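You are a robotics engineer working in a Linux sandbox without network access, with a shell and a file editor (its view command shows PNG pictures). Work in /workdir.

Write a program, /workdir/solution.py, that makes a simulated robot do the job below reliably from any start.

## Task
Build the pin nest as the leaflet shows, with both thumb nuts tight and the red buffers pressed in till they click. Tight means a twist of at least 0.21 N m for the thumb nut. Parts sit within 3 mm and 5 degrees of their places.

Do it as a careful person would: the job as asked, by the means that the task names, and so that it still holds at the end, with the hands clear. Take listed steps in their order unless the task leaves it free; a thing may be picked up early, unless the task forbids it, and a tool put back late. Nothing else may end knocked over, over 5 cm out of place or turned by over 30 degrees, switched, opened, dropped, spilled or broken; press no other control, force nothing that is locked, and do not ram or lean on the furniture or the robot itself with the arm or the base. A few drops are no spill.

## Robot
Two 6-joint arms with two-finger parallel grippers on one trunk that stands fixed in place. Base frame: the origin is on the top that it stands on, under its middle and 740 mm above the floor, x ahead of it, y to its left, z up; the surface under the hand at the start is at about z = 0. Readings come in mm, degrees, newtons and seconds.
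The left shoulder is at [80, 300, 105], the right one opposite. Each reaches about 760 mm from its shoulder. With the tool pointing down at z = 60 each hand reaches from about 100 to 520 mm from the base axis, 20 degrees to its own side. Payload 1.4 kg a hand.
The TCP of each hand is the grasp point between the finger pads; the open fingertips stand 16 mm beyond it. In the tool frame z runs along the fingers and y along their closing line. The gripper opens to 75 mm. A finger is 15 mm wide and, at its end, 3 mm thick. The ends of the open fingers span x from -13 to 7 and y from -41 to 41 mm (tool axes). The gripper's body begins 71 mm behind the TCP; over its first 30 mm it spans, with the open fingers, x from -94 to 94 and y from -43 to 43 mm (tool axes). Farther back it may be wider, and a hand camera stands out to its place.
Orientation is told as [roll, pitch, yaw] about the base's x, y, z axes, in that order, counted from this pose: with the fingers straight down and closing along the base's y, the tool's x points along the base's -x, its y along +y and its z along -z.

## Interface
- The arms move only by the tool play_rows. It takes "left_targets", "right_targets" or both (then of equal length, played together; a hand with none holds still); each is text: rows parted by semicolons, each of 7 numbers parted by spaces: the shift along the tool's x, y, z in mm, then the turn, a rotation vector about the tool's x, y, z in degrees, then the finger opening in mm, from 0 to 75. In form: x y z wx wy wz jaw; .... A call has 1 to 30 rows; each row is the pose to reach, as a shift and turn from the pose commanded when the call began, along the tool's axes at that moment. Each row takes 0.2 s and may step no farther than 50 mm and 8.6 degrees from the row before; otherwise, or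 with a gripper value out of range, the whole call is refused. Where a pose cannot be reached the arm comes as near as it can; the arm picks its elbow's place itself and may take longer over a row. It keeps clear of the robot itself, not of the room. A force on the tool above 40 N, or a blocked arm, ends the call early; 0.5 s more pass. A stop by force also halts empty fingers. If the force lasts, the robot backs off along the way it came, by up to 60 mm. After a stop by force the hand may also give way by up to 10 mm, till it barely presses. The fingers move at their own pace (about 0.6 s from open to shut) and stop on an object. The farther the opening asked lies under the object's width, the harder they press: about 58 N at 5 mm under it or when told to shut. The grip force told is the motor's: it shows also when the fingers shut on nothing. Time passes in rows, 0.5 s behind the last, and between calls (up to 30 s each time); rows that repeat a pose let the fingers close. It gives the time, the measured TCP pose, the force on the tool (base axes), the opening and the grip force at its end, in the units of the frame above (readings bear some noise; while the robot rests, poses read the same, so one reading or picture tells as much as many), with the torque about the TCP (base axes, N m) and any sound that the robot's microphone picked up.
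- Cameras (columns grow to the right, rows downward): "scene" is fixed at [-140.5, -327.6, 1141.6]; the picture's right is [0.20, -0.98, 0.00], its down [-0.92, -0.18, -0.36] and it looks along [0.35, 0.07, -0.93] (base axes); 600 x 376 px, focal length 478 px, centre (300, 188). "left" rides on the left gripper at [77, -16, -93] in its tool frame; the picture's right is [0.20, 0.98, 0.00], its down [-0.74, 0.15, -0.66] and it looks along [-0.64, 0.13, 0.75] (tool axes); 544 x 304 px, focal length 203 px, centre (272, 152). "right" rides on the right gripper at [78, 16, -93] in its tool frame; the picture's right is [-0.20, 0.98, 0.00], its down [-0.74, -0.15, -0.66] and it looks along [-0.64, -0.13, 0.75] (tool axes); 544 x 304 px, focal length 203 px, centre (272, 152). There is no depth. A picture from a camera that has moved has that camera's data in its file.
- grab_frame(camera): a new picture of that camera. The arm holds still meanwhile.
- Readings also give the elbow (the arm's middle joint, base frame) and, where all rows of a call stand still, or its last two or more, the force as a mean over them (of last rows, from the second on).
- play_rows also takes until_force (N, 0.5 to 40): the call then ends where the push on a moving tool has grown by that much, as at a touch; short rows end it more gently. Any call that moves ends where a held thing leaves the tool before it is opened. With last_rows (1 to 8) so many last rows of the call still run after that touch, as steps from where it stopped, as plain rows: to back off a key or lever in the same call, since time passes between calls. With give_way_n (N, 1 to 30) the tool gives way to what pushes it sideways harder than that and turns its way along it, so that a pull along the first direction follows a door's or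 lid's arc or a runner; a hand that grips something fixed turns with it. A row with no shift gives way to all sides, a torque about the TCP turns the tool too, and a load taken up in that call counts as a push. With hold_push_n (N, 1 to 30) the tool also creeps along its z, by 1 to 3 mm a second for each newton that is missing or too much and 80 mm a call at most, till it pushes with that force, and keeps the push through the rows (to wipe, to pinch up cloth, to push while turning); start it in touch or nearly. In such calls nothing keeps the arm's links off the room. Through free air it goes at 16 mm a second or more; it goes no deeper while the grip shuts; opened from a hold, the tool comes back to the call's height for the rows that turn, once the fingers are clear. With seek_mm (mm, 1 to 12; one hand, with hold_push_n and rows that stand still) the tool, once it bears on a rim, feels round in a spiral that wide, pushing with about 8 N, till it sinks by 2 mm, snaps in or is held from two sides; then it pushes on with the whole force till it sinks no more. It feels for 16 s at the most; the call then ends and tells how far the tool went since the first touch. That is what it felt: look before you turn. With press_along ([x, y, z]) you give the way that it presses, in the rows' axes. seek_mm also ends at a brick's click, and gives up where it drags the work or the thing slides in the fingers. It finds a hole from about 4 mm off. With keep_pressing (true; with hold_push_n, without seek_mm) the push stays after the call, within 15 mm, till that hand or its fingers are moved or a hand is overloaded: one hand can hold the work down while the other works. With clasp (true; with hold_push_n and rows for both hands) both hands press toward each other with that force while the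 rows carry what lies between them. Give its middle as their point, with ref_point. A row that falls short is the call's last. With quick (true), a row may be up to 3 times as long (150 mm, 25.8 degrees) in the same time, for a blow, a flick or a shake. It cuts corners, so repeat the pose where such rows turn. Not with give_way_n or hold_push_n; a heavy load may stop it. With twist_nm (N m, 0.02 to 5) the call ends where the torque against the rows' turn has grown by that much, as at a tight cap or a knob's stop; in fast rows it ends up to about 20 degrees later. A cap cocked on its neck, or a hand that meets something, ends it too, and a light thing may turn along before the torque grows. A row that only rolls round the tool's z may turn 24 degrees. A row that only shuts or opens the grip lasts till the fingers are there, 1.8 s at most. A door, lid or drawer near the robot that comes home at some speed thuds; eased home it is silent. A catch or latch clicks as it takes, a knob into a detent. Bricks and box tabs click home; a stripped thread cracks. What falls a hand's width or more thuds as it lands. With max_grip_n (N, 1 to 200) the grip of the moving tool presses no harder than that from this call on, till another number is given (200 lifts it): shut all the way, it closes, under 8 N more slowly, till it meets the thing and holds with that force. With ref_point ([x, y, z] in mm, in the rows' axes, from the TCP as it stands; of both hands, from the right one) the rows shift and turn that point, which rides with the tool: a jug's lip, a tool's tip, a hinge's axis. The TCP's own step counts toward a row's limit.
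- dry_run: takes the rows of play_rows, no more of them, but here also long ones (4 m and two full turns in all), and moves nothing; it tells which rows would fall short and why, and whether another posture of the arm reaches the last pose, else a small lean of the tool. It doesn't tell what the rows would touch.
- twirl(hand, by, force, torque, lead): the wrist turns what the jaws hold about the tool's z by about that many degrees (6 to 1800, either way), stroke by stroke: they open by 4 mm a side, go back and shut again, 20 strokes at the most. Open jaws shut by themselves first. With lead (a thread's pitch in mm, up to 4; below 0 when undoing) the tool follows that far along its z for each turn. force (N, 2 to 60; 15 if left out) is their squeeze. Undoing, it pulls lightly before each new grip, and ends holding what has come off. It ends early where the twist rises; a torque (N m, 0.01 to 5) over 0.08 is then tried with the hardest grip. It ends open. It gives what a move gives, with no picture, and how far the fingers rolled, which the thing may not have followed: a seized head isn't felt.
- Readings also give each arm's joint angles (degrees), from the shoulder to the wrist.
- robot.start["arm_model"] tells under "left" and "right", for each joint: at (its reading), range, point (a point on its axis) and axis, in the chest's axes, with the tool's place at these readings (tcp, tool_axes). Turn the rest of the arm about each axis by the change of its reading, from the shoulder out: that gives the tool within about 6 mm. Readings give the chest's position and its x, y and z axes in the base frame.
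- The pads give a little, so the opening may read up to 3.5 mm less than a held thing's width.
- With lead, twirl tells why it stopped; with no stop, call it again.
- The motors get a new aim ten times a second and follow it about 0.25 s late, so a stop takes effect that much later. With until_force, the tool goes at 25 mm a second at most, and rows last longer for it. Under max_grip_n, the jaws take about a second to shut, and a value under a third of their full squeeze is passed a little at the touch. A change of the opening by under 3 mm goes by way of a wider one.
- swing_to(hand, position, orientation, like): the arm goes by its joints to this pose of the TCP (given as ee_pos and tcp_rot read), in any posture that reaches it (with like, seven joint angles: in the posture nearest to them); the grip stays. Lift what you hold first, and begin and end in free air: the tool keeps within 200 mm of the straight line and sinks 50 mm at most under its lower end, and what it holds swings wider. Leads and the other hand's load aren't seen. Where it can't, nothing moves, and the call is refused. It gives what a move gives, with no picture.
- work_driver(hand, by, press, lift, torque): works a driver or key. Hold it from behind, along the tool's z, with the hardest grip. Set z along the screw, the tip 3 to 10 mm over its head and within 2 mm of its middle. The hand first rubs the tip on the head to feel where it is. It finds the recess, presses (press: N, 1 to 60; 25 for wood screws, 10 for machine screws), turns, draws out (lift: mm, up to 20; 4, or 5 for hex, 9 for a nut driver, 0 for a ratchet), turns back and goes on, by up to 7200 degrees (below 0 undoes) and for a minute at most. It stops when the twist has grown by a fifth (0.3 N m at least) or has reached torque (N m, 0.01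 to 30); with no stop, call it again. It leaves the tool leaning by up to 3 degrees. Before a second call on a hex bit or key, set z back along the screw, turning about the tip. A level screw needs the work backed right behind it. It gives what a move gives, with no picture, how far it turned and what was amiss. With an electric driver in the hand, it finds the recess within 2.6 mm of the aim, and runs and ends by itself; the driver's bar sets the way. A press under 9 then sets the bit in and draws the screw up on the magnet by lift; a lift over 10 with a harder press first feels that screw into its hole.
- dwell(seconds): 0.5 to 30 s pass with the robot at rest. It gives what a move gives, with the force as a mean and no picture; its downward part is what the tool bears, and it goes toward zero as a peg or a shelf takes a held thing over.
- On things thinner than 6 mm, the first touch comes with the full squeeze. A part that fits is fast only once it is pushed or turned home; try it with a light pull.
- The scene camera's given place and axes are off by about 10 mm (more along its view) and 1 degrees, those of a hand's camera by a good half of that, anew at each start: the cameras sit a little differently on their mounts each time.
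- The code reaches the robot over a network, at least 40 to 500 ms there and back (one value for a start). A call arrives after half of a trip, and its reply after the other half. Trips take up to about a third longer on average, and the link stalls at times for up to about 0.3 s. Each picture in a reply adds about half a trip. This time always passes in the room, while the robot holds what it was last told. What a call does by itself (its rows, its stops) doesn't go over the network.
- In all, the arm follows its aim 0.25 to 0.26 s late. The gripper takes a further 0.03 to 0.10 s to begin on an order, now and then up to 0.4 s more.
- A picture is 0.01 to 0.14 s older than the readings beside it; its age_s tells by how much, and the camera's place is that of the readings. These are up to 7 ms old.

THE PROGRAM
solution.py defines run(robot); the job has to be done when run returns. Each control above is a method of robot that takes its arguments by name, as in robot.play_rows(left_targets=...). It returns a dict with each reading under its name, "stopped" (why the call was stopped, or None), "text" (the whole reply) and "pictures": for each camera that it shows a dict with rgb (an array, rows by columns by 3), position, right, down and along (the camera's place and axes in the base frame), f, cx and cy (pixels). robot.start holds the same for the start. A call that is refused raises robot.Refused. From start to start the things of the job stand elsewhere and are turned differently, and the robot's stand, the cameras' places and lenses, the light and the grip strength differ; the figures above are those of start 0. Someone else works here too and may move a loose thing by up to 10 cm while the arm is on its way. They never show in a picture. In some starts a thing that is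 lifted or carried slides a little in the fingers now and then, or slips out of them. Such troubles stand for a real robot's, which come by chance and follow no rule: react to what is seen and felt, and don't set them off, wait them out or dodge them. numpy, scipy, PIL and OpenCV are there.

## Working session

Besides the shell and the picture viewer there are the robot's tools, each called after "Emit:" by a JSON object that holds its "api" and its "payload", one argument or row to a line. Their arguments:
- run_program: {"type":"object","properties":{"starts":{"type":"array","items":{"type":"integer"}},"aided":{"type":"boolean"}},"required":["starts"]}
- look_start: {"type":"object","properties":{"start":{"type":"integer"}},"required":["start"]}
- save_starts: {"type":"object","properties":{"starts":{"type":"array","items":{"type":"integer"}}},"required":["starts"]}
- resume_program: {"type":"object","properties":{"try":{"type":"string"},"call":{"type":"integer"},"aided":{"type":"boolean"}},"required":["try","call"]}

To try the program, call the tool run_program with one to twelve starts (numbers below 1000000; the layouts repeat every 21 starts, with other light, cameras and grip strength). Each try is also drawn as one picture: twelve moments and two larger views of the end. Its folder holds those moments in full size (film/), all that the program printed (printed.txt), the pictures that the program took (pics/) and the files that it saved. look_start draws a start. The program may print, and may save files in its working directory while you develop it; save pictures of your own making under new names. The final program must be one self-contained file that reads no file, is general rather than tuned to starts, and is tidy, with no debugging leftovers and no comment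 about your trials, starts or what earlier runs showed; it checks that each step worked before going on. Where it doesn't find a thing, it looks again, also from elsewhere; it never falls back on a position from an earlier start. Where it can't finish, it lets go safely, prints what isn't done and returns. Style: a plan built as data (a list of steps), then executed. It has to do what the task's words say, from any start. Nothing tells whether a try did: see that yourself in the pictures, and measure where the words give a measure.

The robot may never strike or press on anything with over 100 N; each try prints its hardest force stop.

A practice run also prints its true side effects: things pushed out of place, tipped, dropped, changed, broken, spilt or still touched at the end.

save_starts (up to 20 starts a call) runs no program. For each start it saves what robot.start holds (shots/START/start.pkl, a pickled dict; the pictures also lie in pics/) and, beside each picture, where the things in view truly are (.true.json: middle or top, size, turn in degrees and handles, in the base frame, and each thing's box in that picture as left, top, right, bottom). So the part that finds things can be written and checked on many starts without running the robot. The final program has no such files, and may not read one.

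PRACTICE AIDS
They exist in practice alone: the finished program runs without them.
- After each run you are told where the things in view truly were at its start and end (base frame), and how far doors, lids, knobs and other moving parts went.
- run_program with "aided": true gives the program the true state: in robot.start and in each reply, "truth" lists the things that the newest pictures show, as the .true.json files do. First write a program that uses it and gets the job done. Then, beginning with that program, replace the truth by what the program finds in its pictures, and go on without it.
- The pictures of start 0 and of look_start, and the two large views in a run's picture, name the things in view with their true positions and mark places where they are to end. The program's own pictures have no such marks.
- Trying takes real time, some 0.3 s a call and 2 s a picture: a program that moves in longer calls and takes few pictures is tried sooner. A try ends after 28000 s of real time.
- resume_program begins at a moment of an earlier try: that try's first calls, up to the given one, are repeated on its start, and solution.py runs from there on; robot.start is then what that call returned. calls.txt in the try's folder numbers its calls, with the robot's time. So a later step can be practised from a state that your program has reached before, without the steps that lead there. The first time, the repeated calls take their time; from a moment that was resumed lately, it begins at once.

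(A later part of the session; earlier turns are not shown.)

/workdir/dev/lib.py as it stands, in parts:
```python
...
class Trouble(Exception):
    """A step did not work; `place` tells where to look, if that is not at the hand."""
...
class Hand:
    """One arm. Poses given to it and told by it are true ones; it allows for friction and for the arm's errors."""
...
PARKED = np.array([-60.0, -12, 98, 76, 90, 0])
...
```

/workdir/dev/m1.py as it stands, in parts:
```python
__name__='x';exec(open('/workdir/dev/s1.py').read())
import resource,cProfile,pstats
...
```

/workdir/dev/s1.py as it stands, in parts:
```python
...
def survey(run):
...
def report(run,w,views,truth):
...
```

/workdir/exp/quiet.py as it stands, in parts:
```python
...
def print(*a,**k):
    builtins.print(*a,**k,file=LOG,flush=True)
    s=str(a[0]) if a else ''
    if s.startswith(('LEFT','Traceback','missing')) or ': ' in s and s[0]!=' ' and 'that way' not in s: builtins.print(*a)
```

```bash
cd /workdir; cat src/f_scene.py; cat dev/off.py; cat dev/s1.py
```

```text
# ---------------------------------------------------------------- what is known of the room

LEAFLET_SLOPE = 1.75


class Trouble(Exception):
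    """A step did not work; `place` tells where to look, if that is not at the hand."""

    def __init__(self, text, place=None):
        super().__init__(text)
        self.place = place


class Stopped(Trouble):
    """The robot ended a move by itself."""


class Barred(Trouble):
    """The robot would not let a hand go where it was planned to; nothing has moved."""


def shape_of(kind):
    return KEEPER if kind == "keeper" else KINDS[kind].shape


class Scene:
    """The things on the table, and a height map of whatever else stands there."""

    def __init__(self, models):
        self.models, self.things = models, robot_parts()
        self.base, self.fitted, self.last_seen, self.setbacks = None, {}, {}, 0
        self.clutter, self.surveyed, self.overlooked = np.zeros(FINE.shape), np.zeros(FINE.shape, bool), Counter()

    def named(self, *kinds):
        return [thing for thing in self.things if thing.kind in kinds]

    def loose(self, *kinds):
        return [thing for thing in self.named(*kinds) if thing not in self.fitted.values()]

    def place_of(self, seat):
        return self.base.pose @ pose((*seat.spot, seat.rest))

    def missing(self):
        """How many parts of each kind are not accounted for."""
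        return Counter(seat.kind for seat in SEATS) - Counter(thing.kind for thing in self.things)

    def besides(self, *left_out):
        return [thing for thing in self.things if thing not in left_out]

    def calibrate(self, views):
        """Find the plates in the views and calibrate the arms on them; tells whether that worked."""
        plates, sightings = find_plates(views)
        if "base" not in plates or {sighting.view.model for sighting in sightings} != set(self.models):
            return False
        for slack in (3, 1, 0):
            adjust(self.models, sightings)
            for view in views:
                view.camera = nudged(view.model.camera(view.joints), view.error)
            if slack:
                sightings = sightings_of(plates.values(), views, self.things, slack)
        self.base = base = plates["base"]
        self.things += plates.values()
        ways = [base.pose, base.pose @ pose(axes=rot_z(180))]
        base.pose = max(ways, key=lambda way: sum(fit_outline([s.view], BASE, way, s.view.doubt_at(base.place), (2, 2)).score
                                                  for s in sightings if s.thing is base))
        self.things += [Thing("stud", STUD, base.pose @ pose((*place, BASE.height))) for place in STUD_PLACES]
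        if "keeper" in plates:
            self.things.append(Thing("plate rest", PLATE_REST, raised(plates["keeper"].pose, -KEEPER_REST)))
        adjust(self.models, sightings_of(plates.values(), views, self.things, 1))
        return True

    def forget(self, thing):
        self.things.remove(thing)
        self.fitted = {seat: other for seat, other in self.fitted.items() if other is not thing}
        self.last_seen[thing.kind] = thing.middle

    def seen_again(self, thing, views):
        """The pose in which the views show a known thing, or None if they show that it has gone."""
        chosen, others = near_views(views, thing.place), self.besides(thing)
        chosen = [view for view in chosen if view.outline(thing.shape, thing.pose, others)[3] > 0.45]
        if len(chosen) < 2:
            return thing.pose
        fit = fit_outline(chosen, thing.shape, thing.pose, resting_doubt(thing.pose, 3), others=others)
        if thing.kind in KINDS:
            sureness = judge(chosen, KINDS[thing.kind], fit.pose, others)
        else:
            sureness = max(fit_outline([view], thing.shape, fit.pose, view.doubt_at(thing.place), (3, 2, 2), others).score
                           for view in chosen)
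        print("   check", thing.kind, thing.middle, len(chosen), "%.2f" % sureness, step_between(thing.pose, fit.pose)[:3])  #D
        moved = length(step_between(thing.pose, fit.pose)[:2]) > 6
        easily_tipped = thing in self.loose("sleeve", "nut", "buffer")
        return None if sureness < 0.45 + 0.15 * (moved or easily_tipped) else fit.pose if moved else thing.pose

    def follow_base(self, views):
        """If the base has been pushed, take note of that for all that is on it."""
        found = None if self.seen_again(self.base, views) is self.base.pose else find_plates(views)[0].get("base")
        if found and length(found.place - self.base.place) < 130:
            move = turned_like(found.pose, self.base.pose, 180) @ inverse(self.base.pose)
            for thing in (self.base, *self.named("stud"), *self.fitted.values()):
                thing.pose = move @ thing.pose

    def find_in_seats(self, views):
        """Look for missing parts in the holes and on the studs, where they may have fallen."""
        for seat, name in itertools.product(SEATS, KINDS):
            if name in self.missing() and shape_of(name) is shape_of(seat.kind) and seat not in self.fitted:
                places = [raised(self.place_of(seat), height) for height in np.arange(0, seat.caught - seat.rest + 1, 2.5)]
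                scores = [judge(near_views(views, place[:3, 3]), KINDS[name], place, self.things) for place in places]
                if max(scores) > 0.6:
                    self.things.append(Thing(name, shape_of(name), places[np.argmax(scores)]))

    def note_seated(self):
        """Count the loose parts that sit in a seat of their kind as fitted."""
        for seat in SEATS:
            for thing in self.loose(seat.kind):
                offset = into(self.place_of(seat), thing.place)
                slack = {NUT: 10, BUFFER: 7.5}.get(thing.shape, 2.8)
                if seat not in self.fitted and length(offset[:2]) < 2.5 and abs(offset[2]) < slack and lean_of(thing.pose) < 2.5:
                    self.fitted[seat] = thing

    def check_round(self, point, views):
        """Check the parts near a point that may have moved, and forget those that have gone."""
        for thing in self.loose(*KINDS, "keeper") + [self.fitted[seat] for seat in NUT_SEATS + BUFFER_SEATS if seat in self.fitted]:
            if not thing.fastened and length((thing.place - point)[:2]) < 220:
                if (place := self.seen_again(thing, views)) is None:
                    self.forget(thing)
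                else:
                    thing.pose = place

    def add_found(self, things):
        """Take up new parts; the clutter must make room for them."""
        self.things += things
        for thing in things:
            self.clutter[thing.distance(FINE.points + thing.middle[2] * UP) < 20] = 0
        self.note_seated()

    def take_stock(self, views, region=True):
        """Look for all that is missing; within the clutter only for what has never been found."""
        if "keeper" in self.missing():
            self.things += find_keeper(views, self.things)
        self.find_in_seats(views)
        self.add_found(find_parts(views, self.missing(), self.things, region & (self.clutter == 0)))
        if never_found := self.missing() & self.overlooked:
            self.add_found(find_parts(views, never_found, self.things, region & (self.clutter > 0)))
            self.overlooked &= self.missing()

    def share_in_clutter(self, thing):
        return np.mean(self.clutter[FINE.cells(out_of(thing.pose, thing.shape.skin))] > 0)

    def find_fallen(self, views):
        """Look for missing parts in any posture near where they were last seen."""
        for name, point in self.last_seen.items():
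            if name in KINDS and name in self.missing():
                found = find_askew(views, name, point, self.things)
                self.add_found([thing for thing in found if self.share_in_clutter(thing) < 0.6][:1])

    def map_clutter(self, views):
        """Give a height to all that is neither table nor a known thing.

        What is small is taken as low and what is large as high; on the far side, that is a leaflet leaning back.
        """
        foreign, count = fused(views, unlike_wood, 12)
        self.surveyed, self.overlooked = count > 0, self.missing()
        taken = (foreign > 0.75) & self.surveyed
        for thing in self.things:
            level = FINE.points + thing.middle[2] * UP * (thing.shape.height < 100) + UP
            taken &= thing.distance(level) > 14
        taken = cv2.morphologyEx(taken.astype(np.uint8), cv2.MORPH_OPEN, np.ones((4, 4), np.uint8))
        taken = cv2.morphologyEx(taken, cv2.MORPH_CLOSE, np.ones((9, 9), np.uint8))
        depth = cv2.distanceTransform(taken, cv2.DIST_L2, 5) * FINE.cell
        labels = cv2.connectedComponents(taken)[1]
        large = np.isin(labels, labels[depth > 62])
        boards = np.maximum.accumulate(large & (FINE.points[..., 0] > 420))
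        heights = np.where(large, np.clip(2.9 * depth - 18, 0, 130), 30.0 * taken)
        heights[boards] = (LEAFLET_SLOPE * FINE.cell * np.cumsum(boards, 0))[boards]
        self.clutter = cv2.dilate(heights, np.ones((4, 4), np.uint8))

    def clearance(self, points, ignore=()):
        """The least distance of the points from the things and the clutter, up to 25 mm."""
        heights = self.clutter[FINE.cells(points)]
        least = np.min(np.where(heights > 0, points[:, 2] - heights, 25), initial=25)
        low, high = points.min(0), points.max(0)
        for thing in self.besides(*ignore):
            middle, span = thing.middle, thing.shape.reach + 25
            if np.all(middle > low - span) and np.all(middle < high + span):
                near = points[np.abs(points - middle).max(1) < span]
                least = np.min(thing.distance(near), initial=least)
        return float(least)

    def free_spots(self, radius, ignore=()):
        """Places on the table with bare wood all round them."""
        spots = np.array(list(itertools.product(range(130, 440, 25), range(-650, 651, 25), [0.0])))
        patch = table_shifts(radius, 12) + 5 * UP
        return [spot for spot in spots if self.surveyed[FINE.cells(spot + patch)].all() and self.clearance(spot + patch, ignore) > 8]
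import sys,time
exec(open('/workdir/dev/lib.py').read());exec(open('/workdir/exp/dbg.py').read())
class R: start=None;Refused=Exception
def get(name): return restore(R,name)
def get_views(w,name):
    point,raw,*truth=pickle.load(open('/workdir/runs/'+name+'.views','rb'));views=[]
    for rgb,f,side,joints,camera,free in raw:
        v=View({'rgb':rgb,'f':f},[h for h in w.hands if h.side==side][0].model,joints,75);v.camera,v.free=camera,free;views.append(v)
    return point,views,truth[0] if truth else []
import glob,json
exec(open('/workdir/dev/off.py').read())
class Replay:
    Refused=Exception
    def __init__(s,path): s.start,s.tape=pickle.load(open(path,'rb'));s.k=0;s.n=0
    def __getattr__(s,name):
        def g(**k): s.k+=1;return s.tape[s.k-1]
        return g
def truth_of(r): return list({(t['name'],*t['centre']):t for rep in [r.start,*r.tape] for t in rep.get('truth') or []}.values())
def survey(run):
    r=Replay('/workdir/runs/%s/tape.pkl'%run);w=Workshop(r);keep={}
    old=Scene.take_stock
    def ts(s,views,*a): keep['views']=views;return old(s,views,*a)
    Scene.take_stock=ts
    so=sys.stdout;sys.stdout=io.StringIO()
    try: w.look_round()
    finally: sys.stdout=so;Scene.take_stock=old
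    return w,keep['views'],truth_of(r)
def report(run,w,views,truth):
    base=[t for t in truth if t['name']=='nest base'][0];off=(w.scene.base.place-base['centre'])*[1,1,0];out=[];used=set();low=[]
    for kind,name in NAMES.items():
        for t in truth:
            if name in t['name']:
                o=min(w.scene.named(kind),key=lambda o:length(o.middle-off-t['centre']),default=None)
                d=999 if o is None else length(o.middle-off-t['centre'])
                if d>14: out.append('MISSED %s %s tilt %s'%(kind,t['centre'],t.get('tilt')))
                else:
                    used.add(id(o))
                    if kind in KINDS: low.append((round(judge(near_views(views,o.place),KINDS[kind],o.pose,w.scene.besides(o)),2),kind,round(d)))
    for o in w.scene.named(*NAMES):
        if id(o) not in used: out.append('FALSE %s %s lean %.0f'%(o.kind,o.middle.round(),lean_of(o.pose)))
    print(run,'off',off.round(),'missing',dict(w.scene.missing()),out,'lowest',sorted(low)[:3],'far',max(l[2] for l in low),flush=True)
if __name__=='__main__':
    for run in sys.argv[1:]:
        t=time.time();w,views,truth=survey(run);report(run,w,views,truth);w.robot.n=52;save(w,'/workdir/runs/%s/s0.pkl'%run)
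```

```bash
cd /workdir; cat src/e_finding.py
```

```text
# ---------------------------------------------------------------- finding things

KEEPER_REST = 16.0
MOST_SLANT = 1.7
PLATES = {"base": BASE, "keeper": KEEPER, "holder": HOLDER}
ROUGH_VIEW_DOUBT = spread(12, 12, 8, 3, 3, 3)


class Grid:
    """Square cells over the part of the table that the hands can reach."""
    CORNER, SIZE = np.array([-120.0, -920.0]), np.array([800, 1840])

    def __init__(self, cell):
        self.cell = cell
        self.shape = tuple(self.SIZE // cell)
        self.points = self.place(np.stack(np.indices(self.shape), -1))

    def place(self, cells):
        flat = self.CORNER + np.asarray(cells) * self.cell
        return np.concatenate([flat, 0 * flat[..., :1]], -1)

    def cells(self, points):
        cells = ((points[..., :2] - self.CORNER) / self.cell + 0.5).astype(int).clip(0, np.array(self.shape) - 1)
        return cells[..., 0], cells[..., 1]

    def seen_by(self, picture, height):
        """A window of cells under a picture, the tint shown for each at this height, and where one is shown."""
        span = MOST_SLANT * picture.eye[2]
        (x0, x1), (y0, y1) = self.cells(picture.eye + [[-span], [span]])
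        window = np.s_[x0:x1 + 1, y0:y1 + 1]
        points = self.points[window] + np.broadcast_to(height, self.shape)[window][..., None] * UP
        pixels = picture.project(points).clip(-10, 1000)
        return window, sample(picture.tint, pixels), picture.shows(pixels) & (length((points - picture.eye)[..., :2]) < span)


COARSE, FINE = Grid(5), Grid(2)


def plate_guess(view, shape):
    """Where a plate's footprint best matches what is not wood in one view."""
    rest = KEEPER_REST * (shape is KEEPER)
    window, tint, shown = COARSE.seen_by(view, rest + shape.height / 2)
    likeness = (-0.8 - tint[..., 0]).clip(0, 0.5) * 2 if shape is KEEPER else unlike_wood(tint) * (tint[..., 0] > -1)
    evidence = np.float32(shown * (2 * likeness - 1))
    patch = np.stack(np.indices((61, 61)) - 30, -1) * COARSE.cell
    best = (0, None)
    for yaw in range(-90, 90 * (shape is not HOLDER), 6) if np.sum(evidence > 0) > 100 else ():
        depth = shape.section.distance(*np.moveaxis(patch @ rot_z(yaw)[:2, :2], -1, 0))
        inner, outer = depth < -2, (depth > 5) & (depth < 20)
        match = cv2.filter2D(evidence, -1, (inner / inner.sum() - outer / outer.sum()) / 2, borderType=cv2.BORDER_CONSTANT)
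        if match.max() > best[0]:
            best = match.max(), pose(COARSE.points[window].reshape(-1, 3)[match.argmax()] + rest * UP, rot_z(yaw))
    return best


def spot_plate(view, shape):
    """Find a plate in a view whose camera pose is only roughly known."""
    match, guess = plate_guess(view, shape)
    if match < 0.5:
        return None
    doubt = view.doubt_at(guess[:3, 3], ROUGH_VIEW_DOUBT) + spread(10, 10, 1, 0.1, 0.1, 5)
    fit = fit_outline([view], shape, guess, doubt, (10, 8, 6, 4, 3, 2, 2))
    return fit if fit.score > 0.62 and fit.seen > 0.5 else None


def find_keeper(views, others):
    """Look for the keeper wherever it has come to lie, level or not."""
    guesses = sorted(((*plate_guess(view, KEEPER), view) for view in views), key=lambda guess: -guess[0])[:3]
    tips = [np.eye(3), rot_x(11), rot_x(-11), rot_y(16), rot_y(-16)]
    fits = []
    for (match, guess, view), height, tip in itertools.product(guesses, (2, 18, 36, 58), tips):
        if match > 0.3:
            place = view.eye + (guess[:3, 3] - view.eye) * (view.eye[2] - height) / (view.eye[2] - KEEPER_REST)
            start = pose(place, guess[:3, :3] @ tip)
            fits.append(fit_outline([view], KEEPER, start, spread(10, 10, 10, 8, 8, 5), (10, 8, 6, 4, 3, 2, 2), others))
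    best = max(fits, key=lambda fit: fit.score * min(fit.seen, 0.5), default=None)
    if best is None or best.score < 0.55:
        return []
    place = fit_outline(near_views(views, best.pose[:3, 3], 4), KEEPER, best.pose, spread(4, 4, 4, 3, 3, 2), others=others).pose
    return [Thing("keeper", KEEPER, place)]


def turned_like(place, other, period):
    """The same pose of a symmetric plate, taken at the turn nearest to another one."""
    turn = heading(other[:, 0]) - heading(place[:, 0])
    return place @ pose(axes=rot_z(period * round(turn / period)))


def find_plates(views):
    """The plates that the views show, and the sightings that agree on them."""
    plates, sightings = {}, []
    for kind, shape in PLATES.items():
        fits = [(view, fit) for view in views if (fit := spot_plate(view, shape))]
        if not fits:
            continue
        groups = [[pair for pair in fits if length((pair[1].pose - fit.pose)[:3, 3]) < 70] for _, fit in fits]
        group = max(groups, key=lambda group: sum(fit.score - 0.5 for _, fit in group))
        plates[kind] = Thing(kind, shape, max((fit for _, fit in group), key=lambda fit: fit.score * fit.seen).pose)
        for view, fit in group:
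            place = turned_like(fit.pose, plates[kind].pose, 90 if shape is HOLDER else 180)
            sightings.append(view.sighting(plates[kind], fit._replace(pose=place)))
    return plates, sightings


def sightings_of(things, views, others, slack):
    """Sightings of known things in views whose poses are good to about `slack` times the usual doubt."""
    found = []
    for view, thing in itertools.product(views, things):
        rest = [other for other in others if other is not thing]
        if length(thing.place - view.eye) > 700 or view.outline(thing.shape, thing.pose, rest)[3] < 0.35:
            continue
        reaches = (6, 4, 3, 2, 2) if slack > 1 else (3, 2, 2)
        fit = fit_outline([view], thing.shape, thing.pose, view.doubt_at(thing.place) * (2 * slack) ** 2, reaches, rest)
        if fit.score > 0.55:
            found.append(view.sighting(thing, fit))
    return found


def resting(shape, lean):
    """The pose of a part that leans by this much, touches the table and has its middle over the origin."""
    centred = pose(axes=rot_y(lean)) @ pose((0, 0, -shape.height / 2))
    return raised(centred, -out_of(centred, shape.skin)[:, 2].min())


def ramp(values, none, full):
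    return np.clip((values - none) / (full - none), 0, 1)


Kind = namedtuple("Kind", "shape colour colour_heights leans")
KINDS = {
    "brass pin": Kind(PIN, lambda t: ramp(t[..., 0], 1.3, 1.7) * ramp(t[..., 1], -0.12, -0.05),
                      (30, 40, 50), (0, 99)),
    "steel pin": Kind(PIN, lambda t: ramp(t[..., 0], 0.95, 0.65) * ramp(t[..., 0], -0.7, -0.3),
                      (45, 58, 68), (0, 99)),
    "sleeve": Kind(SLEEVE, lambda t: ramp(t[..., 0], 0.8, 0.5) * ramp(t[..., 2], -0.5, -0.1),
                   (12,), (0, 90)),
    "nut": Kind(NUT, lambda t: ramp(t[..., 0], 0.9, 0.6) * ramp(t[..., 2], 0.1, -0.25),
                (14,), (0, 180, 90)),
    "buffer": Kind(BUFFER, lambda t: ramp(t[..., 0], 0.8, 1.2) * ramp(t[..., 1], -0.12, -0.25),
                   (20, 26), (0, 94, 180)),
}


def robot_parts():
    feet = [pose(arm_foot(side) * [1, 1, 0]) for side in SIDES.values()]
    return ([Thing("mounting plate", MOUNTING_PLATE, foot) for foot in feet]
            + [Thing("arm", ARM_FOOT, foot) for foot in feet] + [Thing("mast", MAST, pose())])


def floor_under(points, things):
    """Height of the table, or of a plate among the things, under each point."""
    floor = np.zeros(points.shape[:-1])
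    for thing in things:
        if thing.shape in (BASE, HOLDER, MOUNTING_PLATE, KEEPER):
            x, y, _ = np.moveaxis(into(thing.pose, points), -1, 0)
            on_it = thing.shape.footprint.distance(x, y) < 0
            floor[on_it] = np.maximum(floor[on_it], thing.place[2] + thing.shape.height)
    return floor


def fused(views, feature, heights):
    """Mean over the views of a feature of the tint that they show for each cell, and how many show it."""
    total, count = np.zeros(FINE.shape), np.zeros(FINE.shape)
    for view in views:
        window, tint, shown = FINE.seen_by(view, heights)
        total[window] += feature(tint) * shown
        count[window] += shown
    return total / np.maximum(count, 1), count


def blurred(cells, radius):
    return cv2.GaussianBlur(cells.astype(np.float32), (0, 0), radius / FINE.cell)


def near_views(views, point, most=7):
    steep = [view for view in views if length((point - view.eye)[:2]) < MOST_SLANT * view.eye[2]]
    inside = [view for view in steep if np.all(np.abs(view.project(point) - view.centre) < view.centre + 40)]
    return sorted(inside, key=lambda view: length(view.eye - point) + 200 * (not view.shows(view.project(point))))[:most]


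def upper_mean(scores):
    """Mean of the better part of the scores along the first axis, as some views may be blocked."""
    ranked = -np.sort(-scores, 0)
    weights = np.isfinite(ranked) * np.exp(-np.arange(len(ranked)) / 3).reshape(-1, *[1] * (ranked.ndim - 1))
    return np.nansum(ranked * weights, 0) / (weights.sum(0) + 0.1)


def sweep(views, shape, rests, points, most):
    """The best poses of a shape, tried in each of its resting poses at each of the points."""
    scores, postures = np.zeros(len(points)), np.zeros(len(points), int)
    tiles = points[:, :2] // 80 @ [1000, 1]
    for tile in np.unique(tiles):
        members = np.flatnonzero(tiles == tile)
        centre = points[members].mean(0)
        chosen = near_views(views, centre, 7 if len(rests) == 1 else 4)
        if chosen:
            tried = upper_mean(np.array([[view.shifted_scores(shape, pose(centre) @ rest, points[members] - centre)
                                          for rest in rests] for view in chosen]))
            scores[members], postures[members] = tried.max(0), tried.argmax(0)
    found = []
    while len(found) < most and scores.max(initial=0) > 0.25:
        best = scores.argmax()
        found.append(pose(points[best]) @ rests[postures[best]])
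        scores[length(points - points[best]) < 0.7 * shape.radius] = 0
    return found


def resting_doubt(place, shift):
    """Covariance for a part that rests on something and may be `shift` off."""
    if abs(place[2, 2]) > 0.95:
        return spread(shift, shift, 0.7, 0.3, 0.3, 0.3)
    return spread(shift, shift, 1.2, 2, 2, 8)


def colour_match(view, kind, place):
    """How much of the part's surface has its colour in a view."""
    shape = kind.shape
    radii = 0.7 * np.interp(kind.colour_heights, shape.profile[:, 1], shape.profile[:, 0])
    spots = np.vstack([ring_points((0, 0, z), radius, 9)[:, :3] for z, radius in zip(kind.colour_heights, radii)])
    pixels = view.project(out_of(place, spots))
    shown = view.shows(pixels)
    return kind.colour(sample(view.tint, pixels[None])[0])[shown].mean() if shown.any() else 0.0


def wood_around(view, shape, place):
    """How much of the ground round a part is bare table in a view."""
    pixels = view.project(ring_points(out_of(place, shape.height / 2 * UP) * [1, 1, 0], shape.radius + 8, 6)[:, :3])
    return np.mean(1 - unlike_wood(sample(view.tint, pixels[None])))


def judge(views, kind, place, others):
    """How surely the views show a part at this pose, from 0 to 1; one view alone can only vouch for one that stands."""
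    on_table = floor_under(place[:3, 3][None], others)[0] == 0
    scores = []
    for view in views:
        fit = fit_outline([view], kind.shape, place, view.doubt_at(place[:3, 3]), (2, 2), others)
        if fit.seen > 0.45:
            ground = ramp(wood_around(view, kind.shape, place), -0.25, 0.25) if on_table else 0.9
            scores.append(fit.score * ground * ramp(colour_match(view, kind, fit.pose), 0.05, 0.6))
    return float(upper_mean(np.array(scores + [0] * (1 + (lean_of(place) > 3) - len(scores)))))


def likely_places(views, kind, heights, least, cells, others):
    """The points on the floor of those cells over which the views show the colour of a kind of part."""
    floor = floor_under(FINE.points, others)
    coloured = blurred(np.mean([fused(views, kind.colour, floor + height)[0] for height in heights], 0), 4)
    cells = cells & (coloured > least) & (np.indices(FINE.shape).sum(0) % 2 > 0)
    points = FINE.points[cells] + floor[cells, None] * UP
    for other in others:
        points = points[other.distance(points + 9 * UP) > 0.45 * kind.shape.radius]
    return points


def judged(views, name, guesses, others, doubt=None):
    """The part that best fits the views near each guessed pose, after how surely they show it."""
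    kind, candidates = KINDS[name], []
    for guess in guesses:
        chosen = near_views(views, guess[:3, 3])
        place = guess if doubt is None else fit_outline(chosen, kind.shape, guess, doubt, (6, 5, 4), others).pose
        place = fit_outline(chosen, kind.shape, place, resting_doubt(place, 3), (3, 3, 2, 2), others).pose
        candidates.append((judge(chosen, kind, place, others), Thing(name, kind.shape, place)))
    print("   sure of", name, sorted((round(c[0], 2), c[1].middle.round().tolist(), round(lean_of(c[1].pose))) for c in candidates)[::-1][:7])  #D
    return candidates


def surest(candidates, wanted, known, margin=0.0):
    """The surest of the candidates that have room beside each other, no more of each kind than are wanted."""
    found = []
    for sureness, thing in sorted(candidates, key=lambda candidate: -candidate[0]):
        needed = wanted[thing.kind] > sum(other.kind == thing.kind for other in found)
        if needed and sureness > (0.49 if thing.shape is PIN else 0.55) + margin:
            skin = out_of(thing.pose, thing.shape.skin)
            if skin[:, 2].min() > -8 and all(other.distance(skin).min() > -6 and other.distance(thing.middle) > 2 for other in known + found):
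                found.append(thing)
    return found


def find_parts(views, wanted, known, region):
    """Look for loose parts at rest in a region: `wanted` tells how many of each kind, `known` what else is there."""
    foreign, count = fused(views, unlike_wood, 12)
    in_reach = np.min([length(FINE.points - arm_foot(side)) for side in SIDES.values()], 0) < 640
    vacant = region & in_reach & (count > 0) & ((blurred(foreign, 20) < 0.7) | (floor_under(FINE.points, known) > 0))
    candidates = []
    for turn, (name, kind) in itertools.product(range(3), KINDS.items()):
        found = surest(candidates, wanted, known, 0.14)
        number = wanted[name] - sum(thing.kind == name for thing in found)
        if number <= 0 or turn >= len(kind.leans):
            continue
        others, on_its_side = [*known, *found], kind.leans[turn] % 180 > 0
        rests = [pose(axes=rot_z(yaw)) @ resting(kind.shape, kind.leans[turn]) for yaw in range(0, 360, 12 if on_its_side else 360)]
        heights, least = ([kind.shape.radius], 0.45) if on_its_side else (kind.colour_heights, 0.25)
        points = likely_places(views, kind, heights, least, vacant, others)
        candidates += judged(views, name, sweep(views, kind.shape, rests, points, number + 10), others)
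    return surest(candidates, wanted, known)


def find_askew(views, name, point, others):
    """Look round a point for parts that lean on something or lie on top of it."""
    kind = KINDS[name]
    points = likely_places(views, kind, kind.shape.radius + np.array([0, 12]), 0.35, length((FINE.points - point)[..., :2]) < 150, others)
    guesses = []
    for lift in (0, 9, 18):
        rests = [pose(lift * UP, rot_z(yaw)) @ resting(kind.shape, lean) for lean in range(0, 181, 20)
                 for yaw in np.linspace(0, 360, int(22 * np.sin(lean * DEG)) + 1, endpoint=False)]
        guesses += sweep(views, kind.shape, rests, points, 12)
    return surest(judged(views, name, guesses, others, spread(5, 5, 6, 12, 12, 12)), {name: 3}, others, 0.04)
```

```bash
cd /workdir; cat > dev/s2.py <<'E'
import sys
args=sys.argv[1:];sys.argv=sys.argv[:1]
src=open('/workdir/dev/s1.py').read().split("if __name__")[0]
exec(src)
PARKED[0]=-20
Hand.give_up_stance=lambda s,t: Trouble(t)
for run in args:
    t=time.time()
    try:
        w,views,truth=survey(run);report(run,w,views,truth);print('  %.0f s'%(time.time()-t))
    except Exception: print(run,traceback.format_exc()[-600:])
E
export OMP_NUM_THREADS=1 OPENBLAS_NUM_THREADS=1
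(timeout 400 python3 dev/s2.py 035_start63 035_start69 035_start71 035_start72 > /tmp/a.txt 2>&1 &
timeout 400 python3 dev/s2.py 036_start75 036_start76 036_start77 036_start82 > /tmp/b.txt 2>&1 ; wait); cat /tmp/a.txt /tmp/b.txt
```

```text
035_start63 off [-8. -0. -0.] missing {} [] lowest [(0.69, 'steel pin', 1), (0.7, 'steel pin', 2), (0.72, 'steel pin', 1)] far 3
  17 s
035_start69 off [ 4. -0. -0.] missing {} [] lowest [(0.67, 'steel pin', 1), (0.69, 'steel pin', 0), (0.7, 'steel pin', 0)] far 2
  17 s
035_start71 off [-9.  1. -0.] missing {} [] lowest [(0.63, 'steel pin', 1), (0.64, 'steel pin', 2), (0.65, 'steel pin', 0)] far 2
  19 s
035_start72 off [-16.  -1.  -0.] missing {} [] lowest [(0.65, 'steel pin', 3), (0.66, 'steel pin', 4), (0.67, 'steel pin', 8)] far 8
  17 s
036_start75 off [-0.  2. -0.] missing {} [] lowest [(0.56, 'steel pin', 2), (0.56, 'steel pin', 2), (0.56, 'steel pin', 2)] far 4
  27 s
036_start76 off [ 1.  3. -0.] missing {} [] lowest [(0.68, 'steel pin', 1), (0.69, 'steel pin', 2), (0.7, 'steel pin', 3)] far 3
  19 s
036_start77 off [ 6.  0. -0.] missing {} [] lowest [(0.71, 'steel pin', 2), (0.73, 'steel pin', 1), (0.74, 'steel pin', 1)] far 2
  27 s
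036_start82 off [-11.   0.  -0.] missing {} [] lowest [(0.7, 'steel pin', 0), (0.7, 'steel pin', 1), (0.73, 'steel pin', 1)] far 2
  17 s
```

Emit:
{"api": "run_program", "payload": {
  "starts": [149,138,136,148,130,134],
  "aided": true
}}

```text
start 149: the program ran to its end; ended at 1152 s after 634 calls; force stops 0; side effects: none; picture: runs/041_start149/film.png
truly, at the start (base frame, mm): brass datum pin middle [444.0, -132.0, 35.0], turned 47.0 degrees; steel nest pin middle [145.0, 180.0, 16.0], turned 134.0 degrees; steel nest pin middle [443.0, 94.0, 35.0], turned -74.0 degrees; steel nest pin middle [438.0, -49.0, 35.0], turned 144.0 degrees; steel nest pin middle [86.0, -10.0, 35.0], turned 179.0 degrees; steel nest pin middle [354.0, 299.0, 35.0], turned 9.0 degrees; steel nest pin middle [145.0, 248.0, 35.0], turned -169.0 degrees; keeper plate middle [408.0, -377.0, 20.0], turned -85.0 degrees; spacer sleeve middle [161.0, -158.0, 6.0], turned 106.0 degrees; spacer sleeve middle [256.0, -365.0, 6.0], turned -92.0 degrees; thumb nut middle [144.0, -228.0, 8.0], turned -80.0 degrees; push-in buffer middle [197.0, -515.0, 15.0], turned -126.0 degrees; thumb nut middle [165.0, -34.0, 8.0], turned 15.0 degrees; push-in buffer middle [210.0, -214.0, 15.0], turned -126.0 degrees; red light module middle [350.0, 365.0, 15.0], turned -90.0 degrees; plate rest middle [408.0, -377.0, 8.0], turned -85.0 degrees
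truly, at the end (base frame, mm): brass datum pin middle [310.0, -100.0, 41.0], turned 63.0 degrees; steel nest pin middle [274.0, -121.0, 41.0], turned 13.0 degrees; steel nest pin middle [346.0, -121.0, 41.0], turned -105.0 degrees; steel nest pin middle [346.0, -79.0, 41.0], turned 115.0 degrees; steel nest pin middle [310.0, -142.0, 41.0], turned 134.0 degrees; steel nest pin middle [310.0, -58.0, 41.0], turned -82.0 degrees; steel nest pin middle [274.0, -79.0, 41.0], turned 145.0 degrees; keeper plate middle [310.0, -100.0, 34.0], turned -90.0 degrees; spacer sleeve middle [310.0, -6.0, 24.0], turned 151.0 degrees; spacer sleeve middle [309.0, -195.0, 24.0], turned -48.0 degrees; thumb nut middle [310.0, -5.0, 46.0], turned -59.0 degrees; push-in buffer middle [263.0, -194.0, 24.0], turned -37.0 degrees; thumb nut middle [310.0, -195.0, 45.0], turned -87.0 degrees; push-in buffer middle [263.0, -6.0, 23.0], turned -67.0 degrees; ring light housing middle [240.0, 530.0, 14.0], turned -90.0 degrees; red light module middle [250.0, 415.0, 15.0], turned -90.0 degrees
missing {}
steel pin 5 in its hole: the steel pin is not where it was
steel pin 6 in its hole: the steel pin does not sit in its place
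LEFT [] real 2200

start 138: the program ran to its end; ended at 901 s after 513 calls; force stops 0; side effects: none; picture: runs/041_start138/film.png
truly, at the start (base frame, mm): brass datum pin middle [28.0, 145.0, 35.0], turned 77.0 degrees; steel nest pin middle [151.0, 191.0, 35.0], turned 134.0 degrees; steel nest pin middle [70.0, 379.0, 56.0], turned -84.0 degrees; steel nest pin middle [317.0, 469.0, 17.0], turned 6.0 degrees; steel nest pin middle [154.0, 287.0, 35.0], turned -159.0 degrees; steel nest pin middle [401.0, 193.0, 35.0], turned 6.0 degrees; steel nest pin middle [387.0, 90.0, 35.0], turned -86.0 degrees; keeper plate middle [351.0, -225.0, 20.0], turned -82.0 degrees; spacer sleeve middle [139.0, 60.0, 6.0], turned -97.0 degrees; spacer sleeve middle [123.0, -84.0, 6.0], turned 96.0 degrees; push-in buffer middle [176.0, -100.0, 15.0], turned 110.0 degrees; pin holder middle [302.0, 326.0, 9.0], turned -82.0 degrees; plate rest middle [351.0, -225.0, 8.0], turned -82.0 degrees; buffer holder middle [195.0, -285.0, 8.0], turned -90.0 degrees; red light module middle [300.0, 520.0, 15.0], turned -89.0 degrees; nest base middle [260.0, 50.0, 24.0], turned -90.0 degrees
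truly, at the end (base frame, mm): brass datum pin middle [260.0, 50.0, 41.0], turned 167.0 degrees; steel nest pin middle [-48.0, 433.0, 16.0], turned -110.0 degrees; steel nest pin middle [260.0, 9.0, 41.0], turned -156.0 degrees; steel nest pin middle [224.0, 30.0, 41.0], turned 37.0 degrees; steel nest pin middle [260.0, 91.0, 41.0], turned -84.0 degrees; keeper plate middle [351.0, -225.0, 20.0], turned -82.0 degrees; spacer sleeve middle [139.0, 60.0, 6.0], turned -97.0 degrees; spacer sleeve middle [123.0, -84.0, 6.0], turned 96.0 degrees; thumb nut middle [376.0, -57.0, 8.0], turned -89.0 degrees; thumb nut middle [126.0, -195.0, 8.0], turned 10.0 degrees; push-in buffer middle [176.0, -100.0, 15.0], turned 110.0 degrees; white light module middle [250.0, 517.0, 15.0], turned -88.0 degrees; red light module middle [248.0, 568.0, 15.0], turned -88.0 degrees; module holder middle [249.0, 543.0, 5.0], turned -88.0 degrees; red light module middle [300.0, 520.0, 15.0], turned -89.0 degrees; white light module middle [297.0, 570.0, 15.0], turned -88.0 degrees
missing {}
steel pin 4 in its hole: the hand does not get to the steel pin
steel pin 6 in its hole: no steel pin is in sight and in reach
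steel pin 6 in its hole: the hand does not get to the steel pin
steel pin 6 in its hole: the hand does not get to the steel pin
steel pin 6 in its hole: the hand does not get to the steel pin
steel pin 6 in its hole: the hand does not get to the steel pin
steel pin 6 in its hole: the hand does not get to the steel pin
steel pin 6 in its hole: the hand does not get to the steel pin
steel pin 6 in its hole: the hand does not get to the steel pin
LEFT ['steel pin 6 in its hole', 'sleeve 1 on its stud', 'sleeve 2 on its stud', 'keeper over the pins', 'thumb nut 1 on its stud', 'thumb nut 1 tight', 'thumb nut 2 on its stud', 'thumb nut 2 tight', 'buffer 1 in its hole', 'buffer 1 clicked home', 'buffer 2 in its hole', 'buffer 2 clicked home'] real 1392

start 136: the program ran to its end; ended at 1798 s after 1103 calls; force stops 0; side effects: none; picture: runs/041_start136/film.png
truly, at the start (base frame, mm): brass datum pin middle [503.0, 114.0, 16.0], turned -83.0 degrees; steel nest pin middle [158.0, 50.0, 35.0], turned 78.0 degrees; steel nest pin middle [209.0, 201.0, 35.0], turned 110.0 degrees; steel nest pin middle [426.0, 12.0, 35.0], turned -156.0 degrees; steel nest pin middle [189.0, -33.0, 35.0], turned -56.0 degrees; steel nest pin middle [421.0, 288.0, 35.0], turned -126.0 degrees; steel nest pin middle [107.0, -32.0, 35.0], turned 99.0 degrees; keeper plate middle [378.0, -369.0, 20.0], turned -94.0 degrees; spacer sleeve middle [282.0, -311.0, 6.0], turned 73.0 degrees; spacer sleeve middle [78.0, -172.0, 6.0], turned -117.0 degrees; thumb nut middle [276.0, -252.0, 8.0], turned -135.0 degrees; push-in buffer middle [537.0, -407.0, 15.0], turned 90.0 degrees; thumb nut middle [160.0, -472.0, 8.0], turned -131.0 degrees; push-in buffer middle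 [189.0, -286.0, 15.0], turned 74.0 degrees; red light module middle [350.0, 365.0, 15.0], turned -90.0 degrees; plate rest middle [378.0, -369.0, 8.0], turned -94.0 degrees
truly, at the end (base frame, mm): brass datum pin middle [310.0, -100.0, 41.0], turned 154.0 degrees; steel nest pin middle [346.0, -79.0, 41.0], turned 15.0 degrees; steel nest pin middle [274.0, -79.0, 41.0], turned -56.0 degrees; steel nest pin middle [310.0, -141.0, 41.0], turned -111.0 degrees; steel nest pin middle [310.0, -58.0, 41.0], turned -32.0 degrees; steel nest pin middle [274.0, -121.0, 41.0], turned 160.0 degrees; steel nest pin middle [346.0, -120.0, 41.0], turned -6.0 degrees; keeper plate middle [310.0, -99.0, 34.0], turned 90.0 degrees; spacer sleeve middle [310.0, -195.0, 24.0], turned 103.0 degrees; thumb nut middle [310.0, -5.0, 46.0], turned -81.0 degrees; push-in buffer middle [263.0, -6.0, 23.0], turned 149.0 degrees; thumb nut middle [310.0, -195.0, 45.0], turned 55.0 degrees; push-in buffer middle [263.0, -194.0, 23.0], turned 65.0 degrees; buffer holder middle [245.0, -435.0, 8.0], turned -90.0 degrees; plate rest middle [378.0, -369.0, 8.0], turned -95.0 degrees; green cap box middle [180.0, -840.0, 22.0], turned -85.0 degrees
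missing {}
steel pin 1 in its hole: stopped in row 9 (right hand): the held thing left the tool; the commanded pose is now the measured one
steel pin 6 in its hole: something holds the left hand back
steel pin 6 in its hole: the hand does not get to the steel pin
thumb nut 1 on its stud: the nut does not find its place
thumb nut 1 on its stud: the nut does not find its place
thumb nut 1 tight: the nut does not come tight
thumb nut 1 tight: the nut does not come tight
buffer 1 in its hole: the buffer does not find its place
LEFT [] real 3455

start 148: the program ran to its end; ended at 1329 s after 688 calls; force stops 1, the hardest at 44 N; side effects: none; picture: runs/041_start148/film.png
truly, at the start (base frame, mm): brass datum pin middle [438.0, 91.0, 35.0], turned 149.0 degrees; steel nest pin middle [118.0, 458.0, 16.0], turned 77.0 degrees; steel nest pin middle [386.0, 397.0, 35.0], turned 125.0 degrees; steel nest pin middle [283.0, 511.0, 16.0], turned 134.0 degrees; steel nest pin middle [419.0, 221.0, 35.0], turned -15.0 degrees; steel nest pin middle [422.0, 161.0, 35.0], turned -87.0 degrees; keeper plate middle [400.0, -147.0, 20.0], turned -83.0 degrees; spacer sleeve middle [200.0, 93.0, 6.0], turned -18.0 degrees; spacer sleeve middle [231.0, -85.0, 6.0], turned -160.0 degrees; thumb nut middle [228.0, -347.0, 8.0], turned -68.0 degrees; push-in buffer middle [86.0, -96.0, 15.0], turned 108.0 degrees; thumb nut middle [196.0, 149.0, 8.0], turned 92.0 degrees; push-in buffer middle [464.0, 30.0, 15.0], turned -109.0 degrees; plate rest middle [400.0, -147.0, 8.0], turned -83.0 degrees; buffer holder middle [245.0, -235.0, 8.0], turned -90.0 degrees; pin holder middle [243.0, 369.0, 9.0], turned -101.0 degrees
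truly, at the end (base frame, mm): brass datum pin middle [310.0, 100.0, 41.0], turned -119.0 degrees; steel nest pin middle [274.0, 79.0, 41.0], turned -79.0 degrees; steel nest pin middle [310.0, 141.0, 41.0], turned 113.0 degrees; steel nest pin middle [274.0, 121.0, 41.0], turned 124.0 degrees; steel nest pin middle [310.0, 58.0, 41.0], turned -137.0 degrees; steel nest pin middle [346.0, 121.0, 41.0], turned -76.0 degrees; steel nest pin middle [346.0, 79.0, 41.0], turned -162.0 degrees; keeper plate middle [310.0, 99.0, 34.0], turned 90.0 degrees; thumb nut middle [310.0, 5.0, 52.0], turned 14.0 degrees; push-in buffer middle [86.0, -96.0, 15.0], turned 108.0 degrees; thumb nut middle [196.0, 149.0, 8.0], turned 92.0 degrees; push-in buffer middle [437.0, -1.0, 9.0], turned -44.0 degrees; nest base middle [310.0, 100.0, 24.0], turned -90.0 degrees; plate rest middle [400.0, -147.0, 8.0], turned -83.0 degrees; red light module middle [250.0, 565.0, 15.0], turned -90.0 degrees; red light module middle [250.0, 615.0, 15.0], turned -90.0 degrees
missing {}
brass pin in the middle hole: stopped in row 8 (left hand): the held thing left the tool; the commanded pose is now the measured one
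brass pin in the middle hole: the brass pin is not in the fingers as it was
brass pin in the middle hole: stopped in row 10 (left hand): the force on the tool passed its limit at 44 N (the readings are from after the stop); the commanded pose is now the measured one
brass pin in the middle hole: stopped in row 8 (right hand): the held thing left the tool; the commanded pose is now the measured one
brass pin in the middle hole: the hand does not get to the brass pin
thumb nut 1 on its stud: the hand does not get to the nut
thumb nut 1 tight: the right hand cannot turn so far
thumb nut 1 tight: the robot refused a move: row 1 steps farther than a row can; nothing moved
thumb nut 1 tight: the robot refused a move: row 1 steps farther than a row can; nothing moved
thumb nut 1 tight: the robot refused a move: row 1 steps farther than a row can; nothing moved
thumb nut 1 tight: the robot refused a move: row 1 steps farther than a row can; nothing moved
thumb nut 1 tight: the robot refused a move: row 1 steps farther than a row can; nothing moved
thumb nut 1 tight: the robot refused a move: row 1 steps farther than a row can; nothing moved
thumb nut 1 tight: the robot refused a move: row 1 steps farther than a row can; nothing moved
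thumb nut 1 tight: the robot refused a move: row 1 steps farther than a row can; nothing moved
LEFT ['thumb nut 1 tight', 'thumb nut 2 on its stud', 'thumb nut 2 tight', 'buffer 1 in its hole', 'buffer 1 clicked home', 'buffer 2 in its hole', 'buffer 2 clicked home'] real 1897

start 130: the program ran to its end; ended at 1403 s after 740 calls; force stops 0; side effects: none; picture: runs/041_start130/film.png
truly, at the start (base frame, mm): brass datum pin middle [453.0, 85.0, 35.0], turned 4.0 degrees; steel nest pin middle [175.0, -115.0, 35.0], turned -1.0 degrees; steel nest pin middle [124.0, -35.0, 35.0], turned -76.0 degrees; steel nest pin middle [106.0, 122.0, 35.0], turned -23.0 degrees; steel nest pin middle [427.0, -76.0, 35.0], turned -41.0 degrees; steel nest pin middle [423.0, 226.0, 16.0], turned 128.0 degrees; steel nest pin middle [147.0, 206.0, 35.0], turned 96.0 degrees; keeper plate middle [375.0, -353.0, 20.0], turned -85.0 degrees; spacer sleeve middle [155.0, -258.0, 6.0], turned -37.0 degrees; spacer sleeve middle [402.0, -529.0, 6.0], turned 36.0 degrees; thumb nut middle [265.0, -351.0, 8.0], turned 26.0 degrees; push-in buffer middle [91.0, -428.0, 15.0], turned 136.0 degrees; thumb nut middle [495.0, -427.0, 8.0], turned -33.0 degrees; push-in buffer middle [208.0, -192.0, 15.0], turned 77.0 degrees; red light module middle [350.0, 365.0, 15.0], turned -90.0 degrees; plate rest middle [375.0, -353.0, 8.0], turned -85.0 degrees
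truly, at the end (base frame, mm): brass datum pin middle [310.0, -100.0, 41.0], turned -26.0 degrees; steel nest pin middle [310.0, -58.0, 41.0], turned 30.0 degrees; steel nest pin middle [274.0, -121.0, 41.0], turned -3.0 degrees; steel nest pin middle [346.0, -120.0, 41.0], turned -53.0 degrees; steel nest pin middle [346.0, -79.0, 41.0], turned -40.0 degrees; steel nest pin middle [274.0, -79.0, 41.0], turned -168.0 degrees; steel nest pin middle [310.0, -141.0, 41.0], turned 34.0 degrees; keeper plate middle [310.0, -100.0, 34.0], turned -90.0 degrees; spacer sleeve middle [310.0, -5.0, 24.0], turned 36.0 degrees; thumb nut middle [310.0, -195.0, 45.0], turned 55.0 degrees; push-in buffer middle [263.0, -6.0, 23.0], turned -13.0 degrees; thumb nut middle [310.0, -5.0, 46.0], turned -150.0 degrees; push-in buffer middle [263.0, -194.0, 23.0], turned 30.0 degrees; ring light housing middle [240.0, 530.0, 14.0], turned -90.0 degrees; buffer holder middle [245.0, -435.0, 8.0], turned -90.0 degrees; red light module middle [250.0, 415.0, 15.0], turned -90.0 degrees
missing {}
steel pin 2 in its hole: the steel pin is not where it was
steel pin 4 in its hole: the steel pin does not sit in its place
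sleeve 2 on its stud: the sleeve does not sit in its place
buffer 2 in its hole: something holds the right hand back
LEFT [] real 2602

start 134: the program ran to its end; ended at 938 s after 525 calls; force stops 0; side effects: none; picture: runs/041_start134/film.png
truly, at the start (base frame, mm): brass datum pin middle [429.0, 268.0, 35.0], turned 95.0 degrees; steel nest pin middle [134.0, 139.0, 35.0], turned -114.0 degrees; steel nest pin middle [428.0, 356.0, 35.0], turned -142.0 degrees; steel nest pin middle [103.0, 575.0, 35.0], turned -172.0 degrees; steel nest pin middle [130.0, 361.0, 35.0], turned 87.0 degrees; steel nest pin middle [189.0, 255.0, 35.0], turned -138.0 degrees; steel nest pin middle [425.0, 108.0, 35.0], turned 10.0 degrees; keeper plate middle [389.0, -63.0, 20.0], turned -100.0 degrees; spacer sleeve middle [152.0, -141.0, 6.0], turned 111.0 degrees; spacer sleeve middle [449.0, 175.0, 6.0], turned -161.0 degrees; thumb nut middle [165.0, -27.0, 8.0], turned -14.0 degrees; push-in buffer middle [63.0, 167.0, 15.0], turned -57.0 degrees; thumb nut middle [263.0, -10.0, 8.0], turned 57.0 degrees; push-in buffer middle [201.0, 137.0, 15.0], turned 36.0 degrees; nest base middle [310.0, 200.0, 24.0], turned -90.0 degrees; leaflet middle [591.0, 248.0, 133.0], turned -89.0 degrees
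truly, at the end (base frame, mm): brass datum pin middle [310.0, 200.0, 41.0], turned 79.0 degrees; steel nest pin middle [310.0, 242.0, 41.0], turned 5.0 degrees; steel nest pin middle [346.0, 179.0, 41.0], turned 143.0 degrees; steel nest pin middle [346.0, 221.0, 41.0], turned 98.0 degrees; steel nest pin middle [274.0, 221.0, 41.0], turned -161.0 degrees; steel nest pin middle [274.0, 180.0, 41.0], turned 86.0 degrees; steel nest pin middle [310.0, 159.0, 41.0], turned -156.0 degrees; keeper plate middle [310.0, 200.0, 34.0], turned -90.0 degrees; thumb nut middle [310.0, 295.0, 46.0], turned 45.0 degrees; push-in buffer middle [263.0, 294.0, 23.0], turned 94.0 degrees; thumb nut middle [310.0, 105.0, 45.0], turned 48.0 degrees; push-in buffer middle [263.0, 106.0, 23.0], turned 79.0 degrees; green cap box middle [180.0, -540.0, 22.0], turned -85.0 degrees; yellow cap box middle [90.0, -535.0, 22.0], turned -94.0 degrees; pin holder middle [300.0, 460.0, 9.0], turned -90.0 degrees; blue cap box middle [175.0, -665.0, 22.0], turned -92.0 degrees
missing {}
steel pin 6 in its hole: something is in the way to the steel pin
LEFT [] real 1989
```

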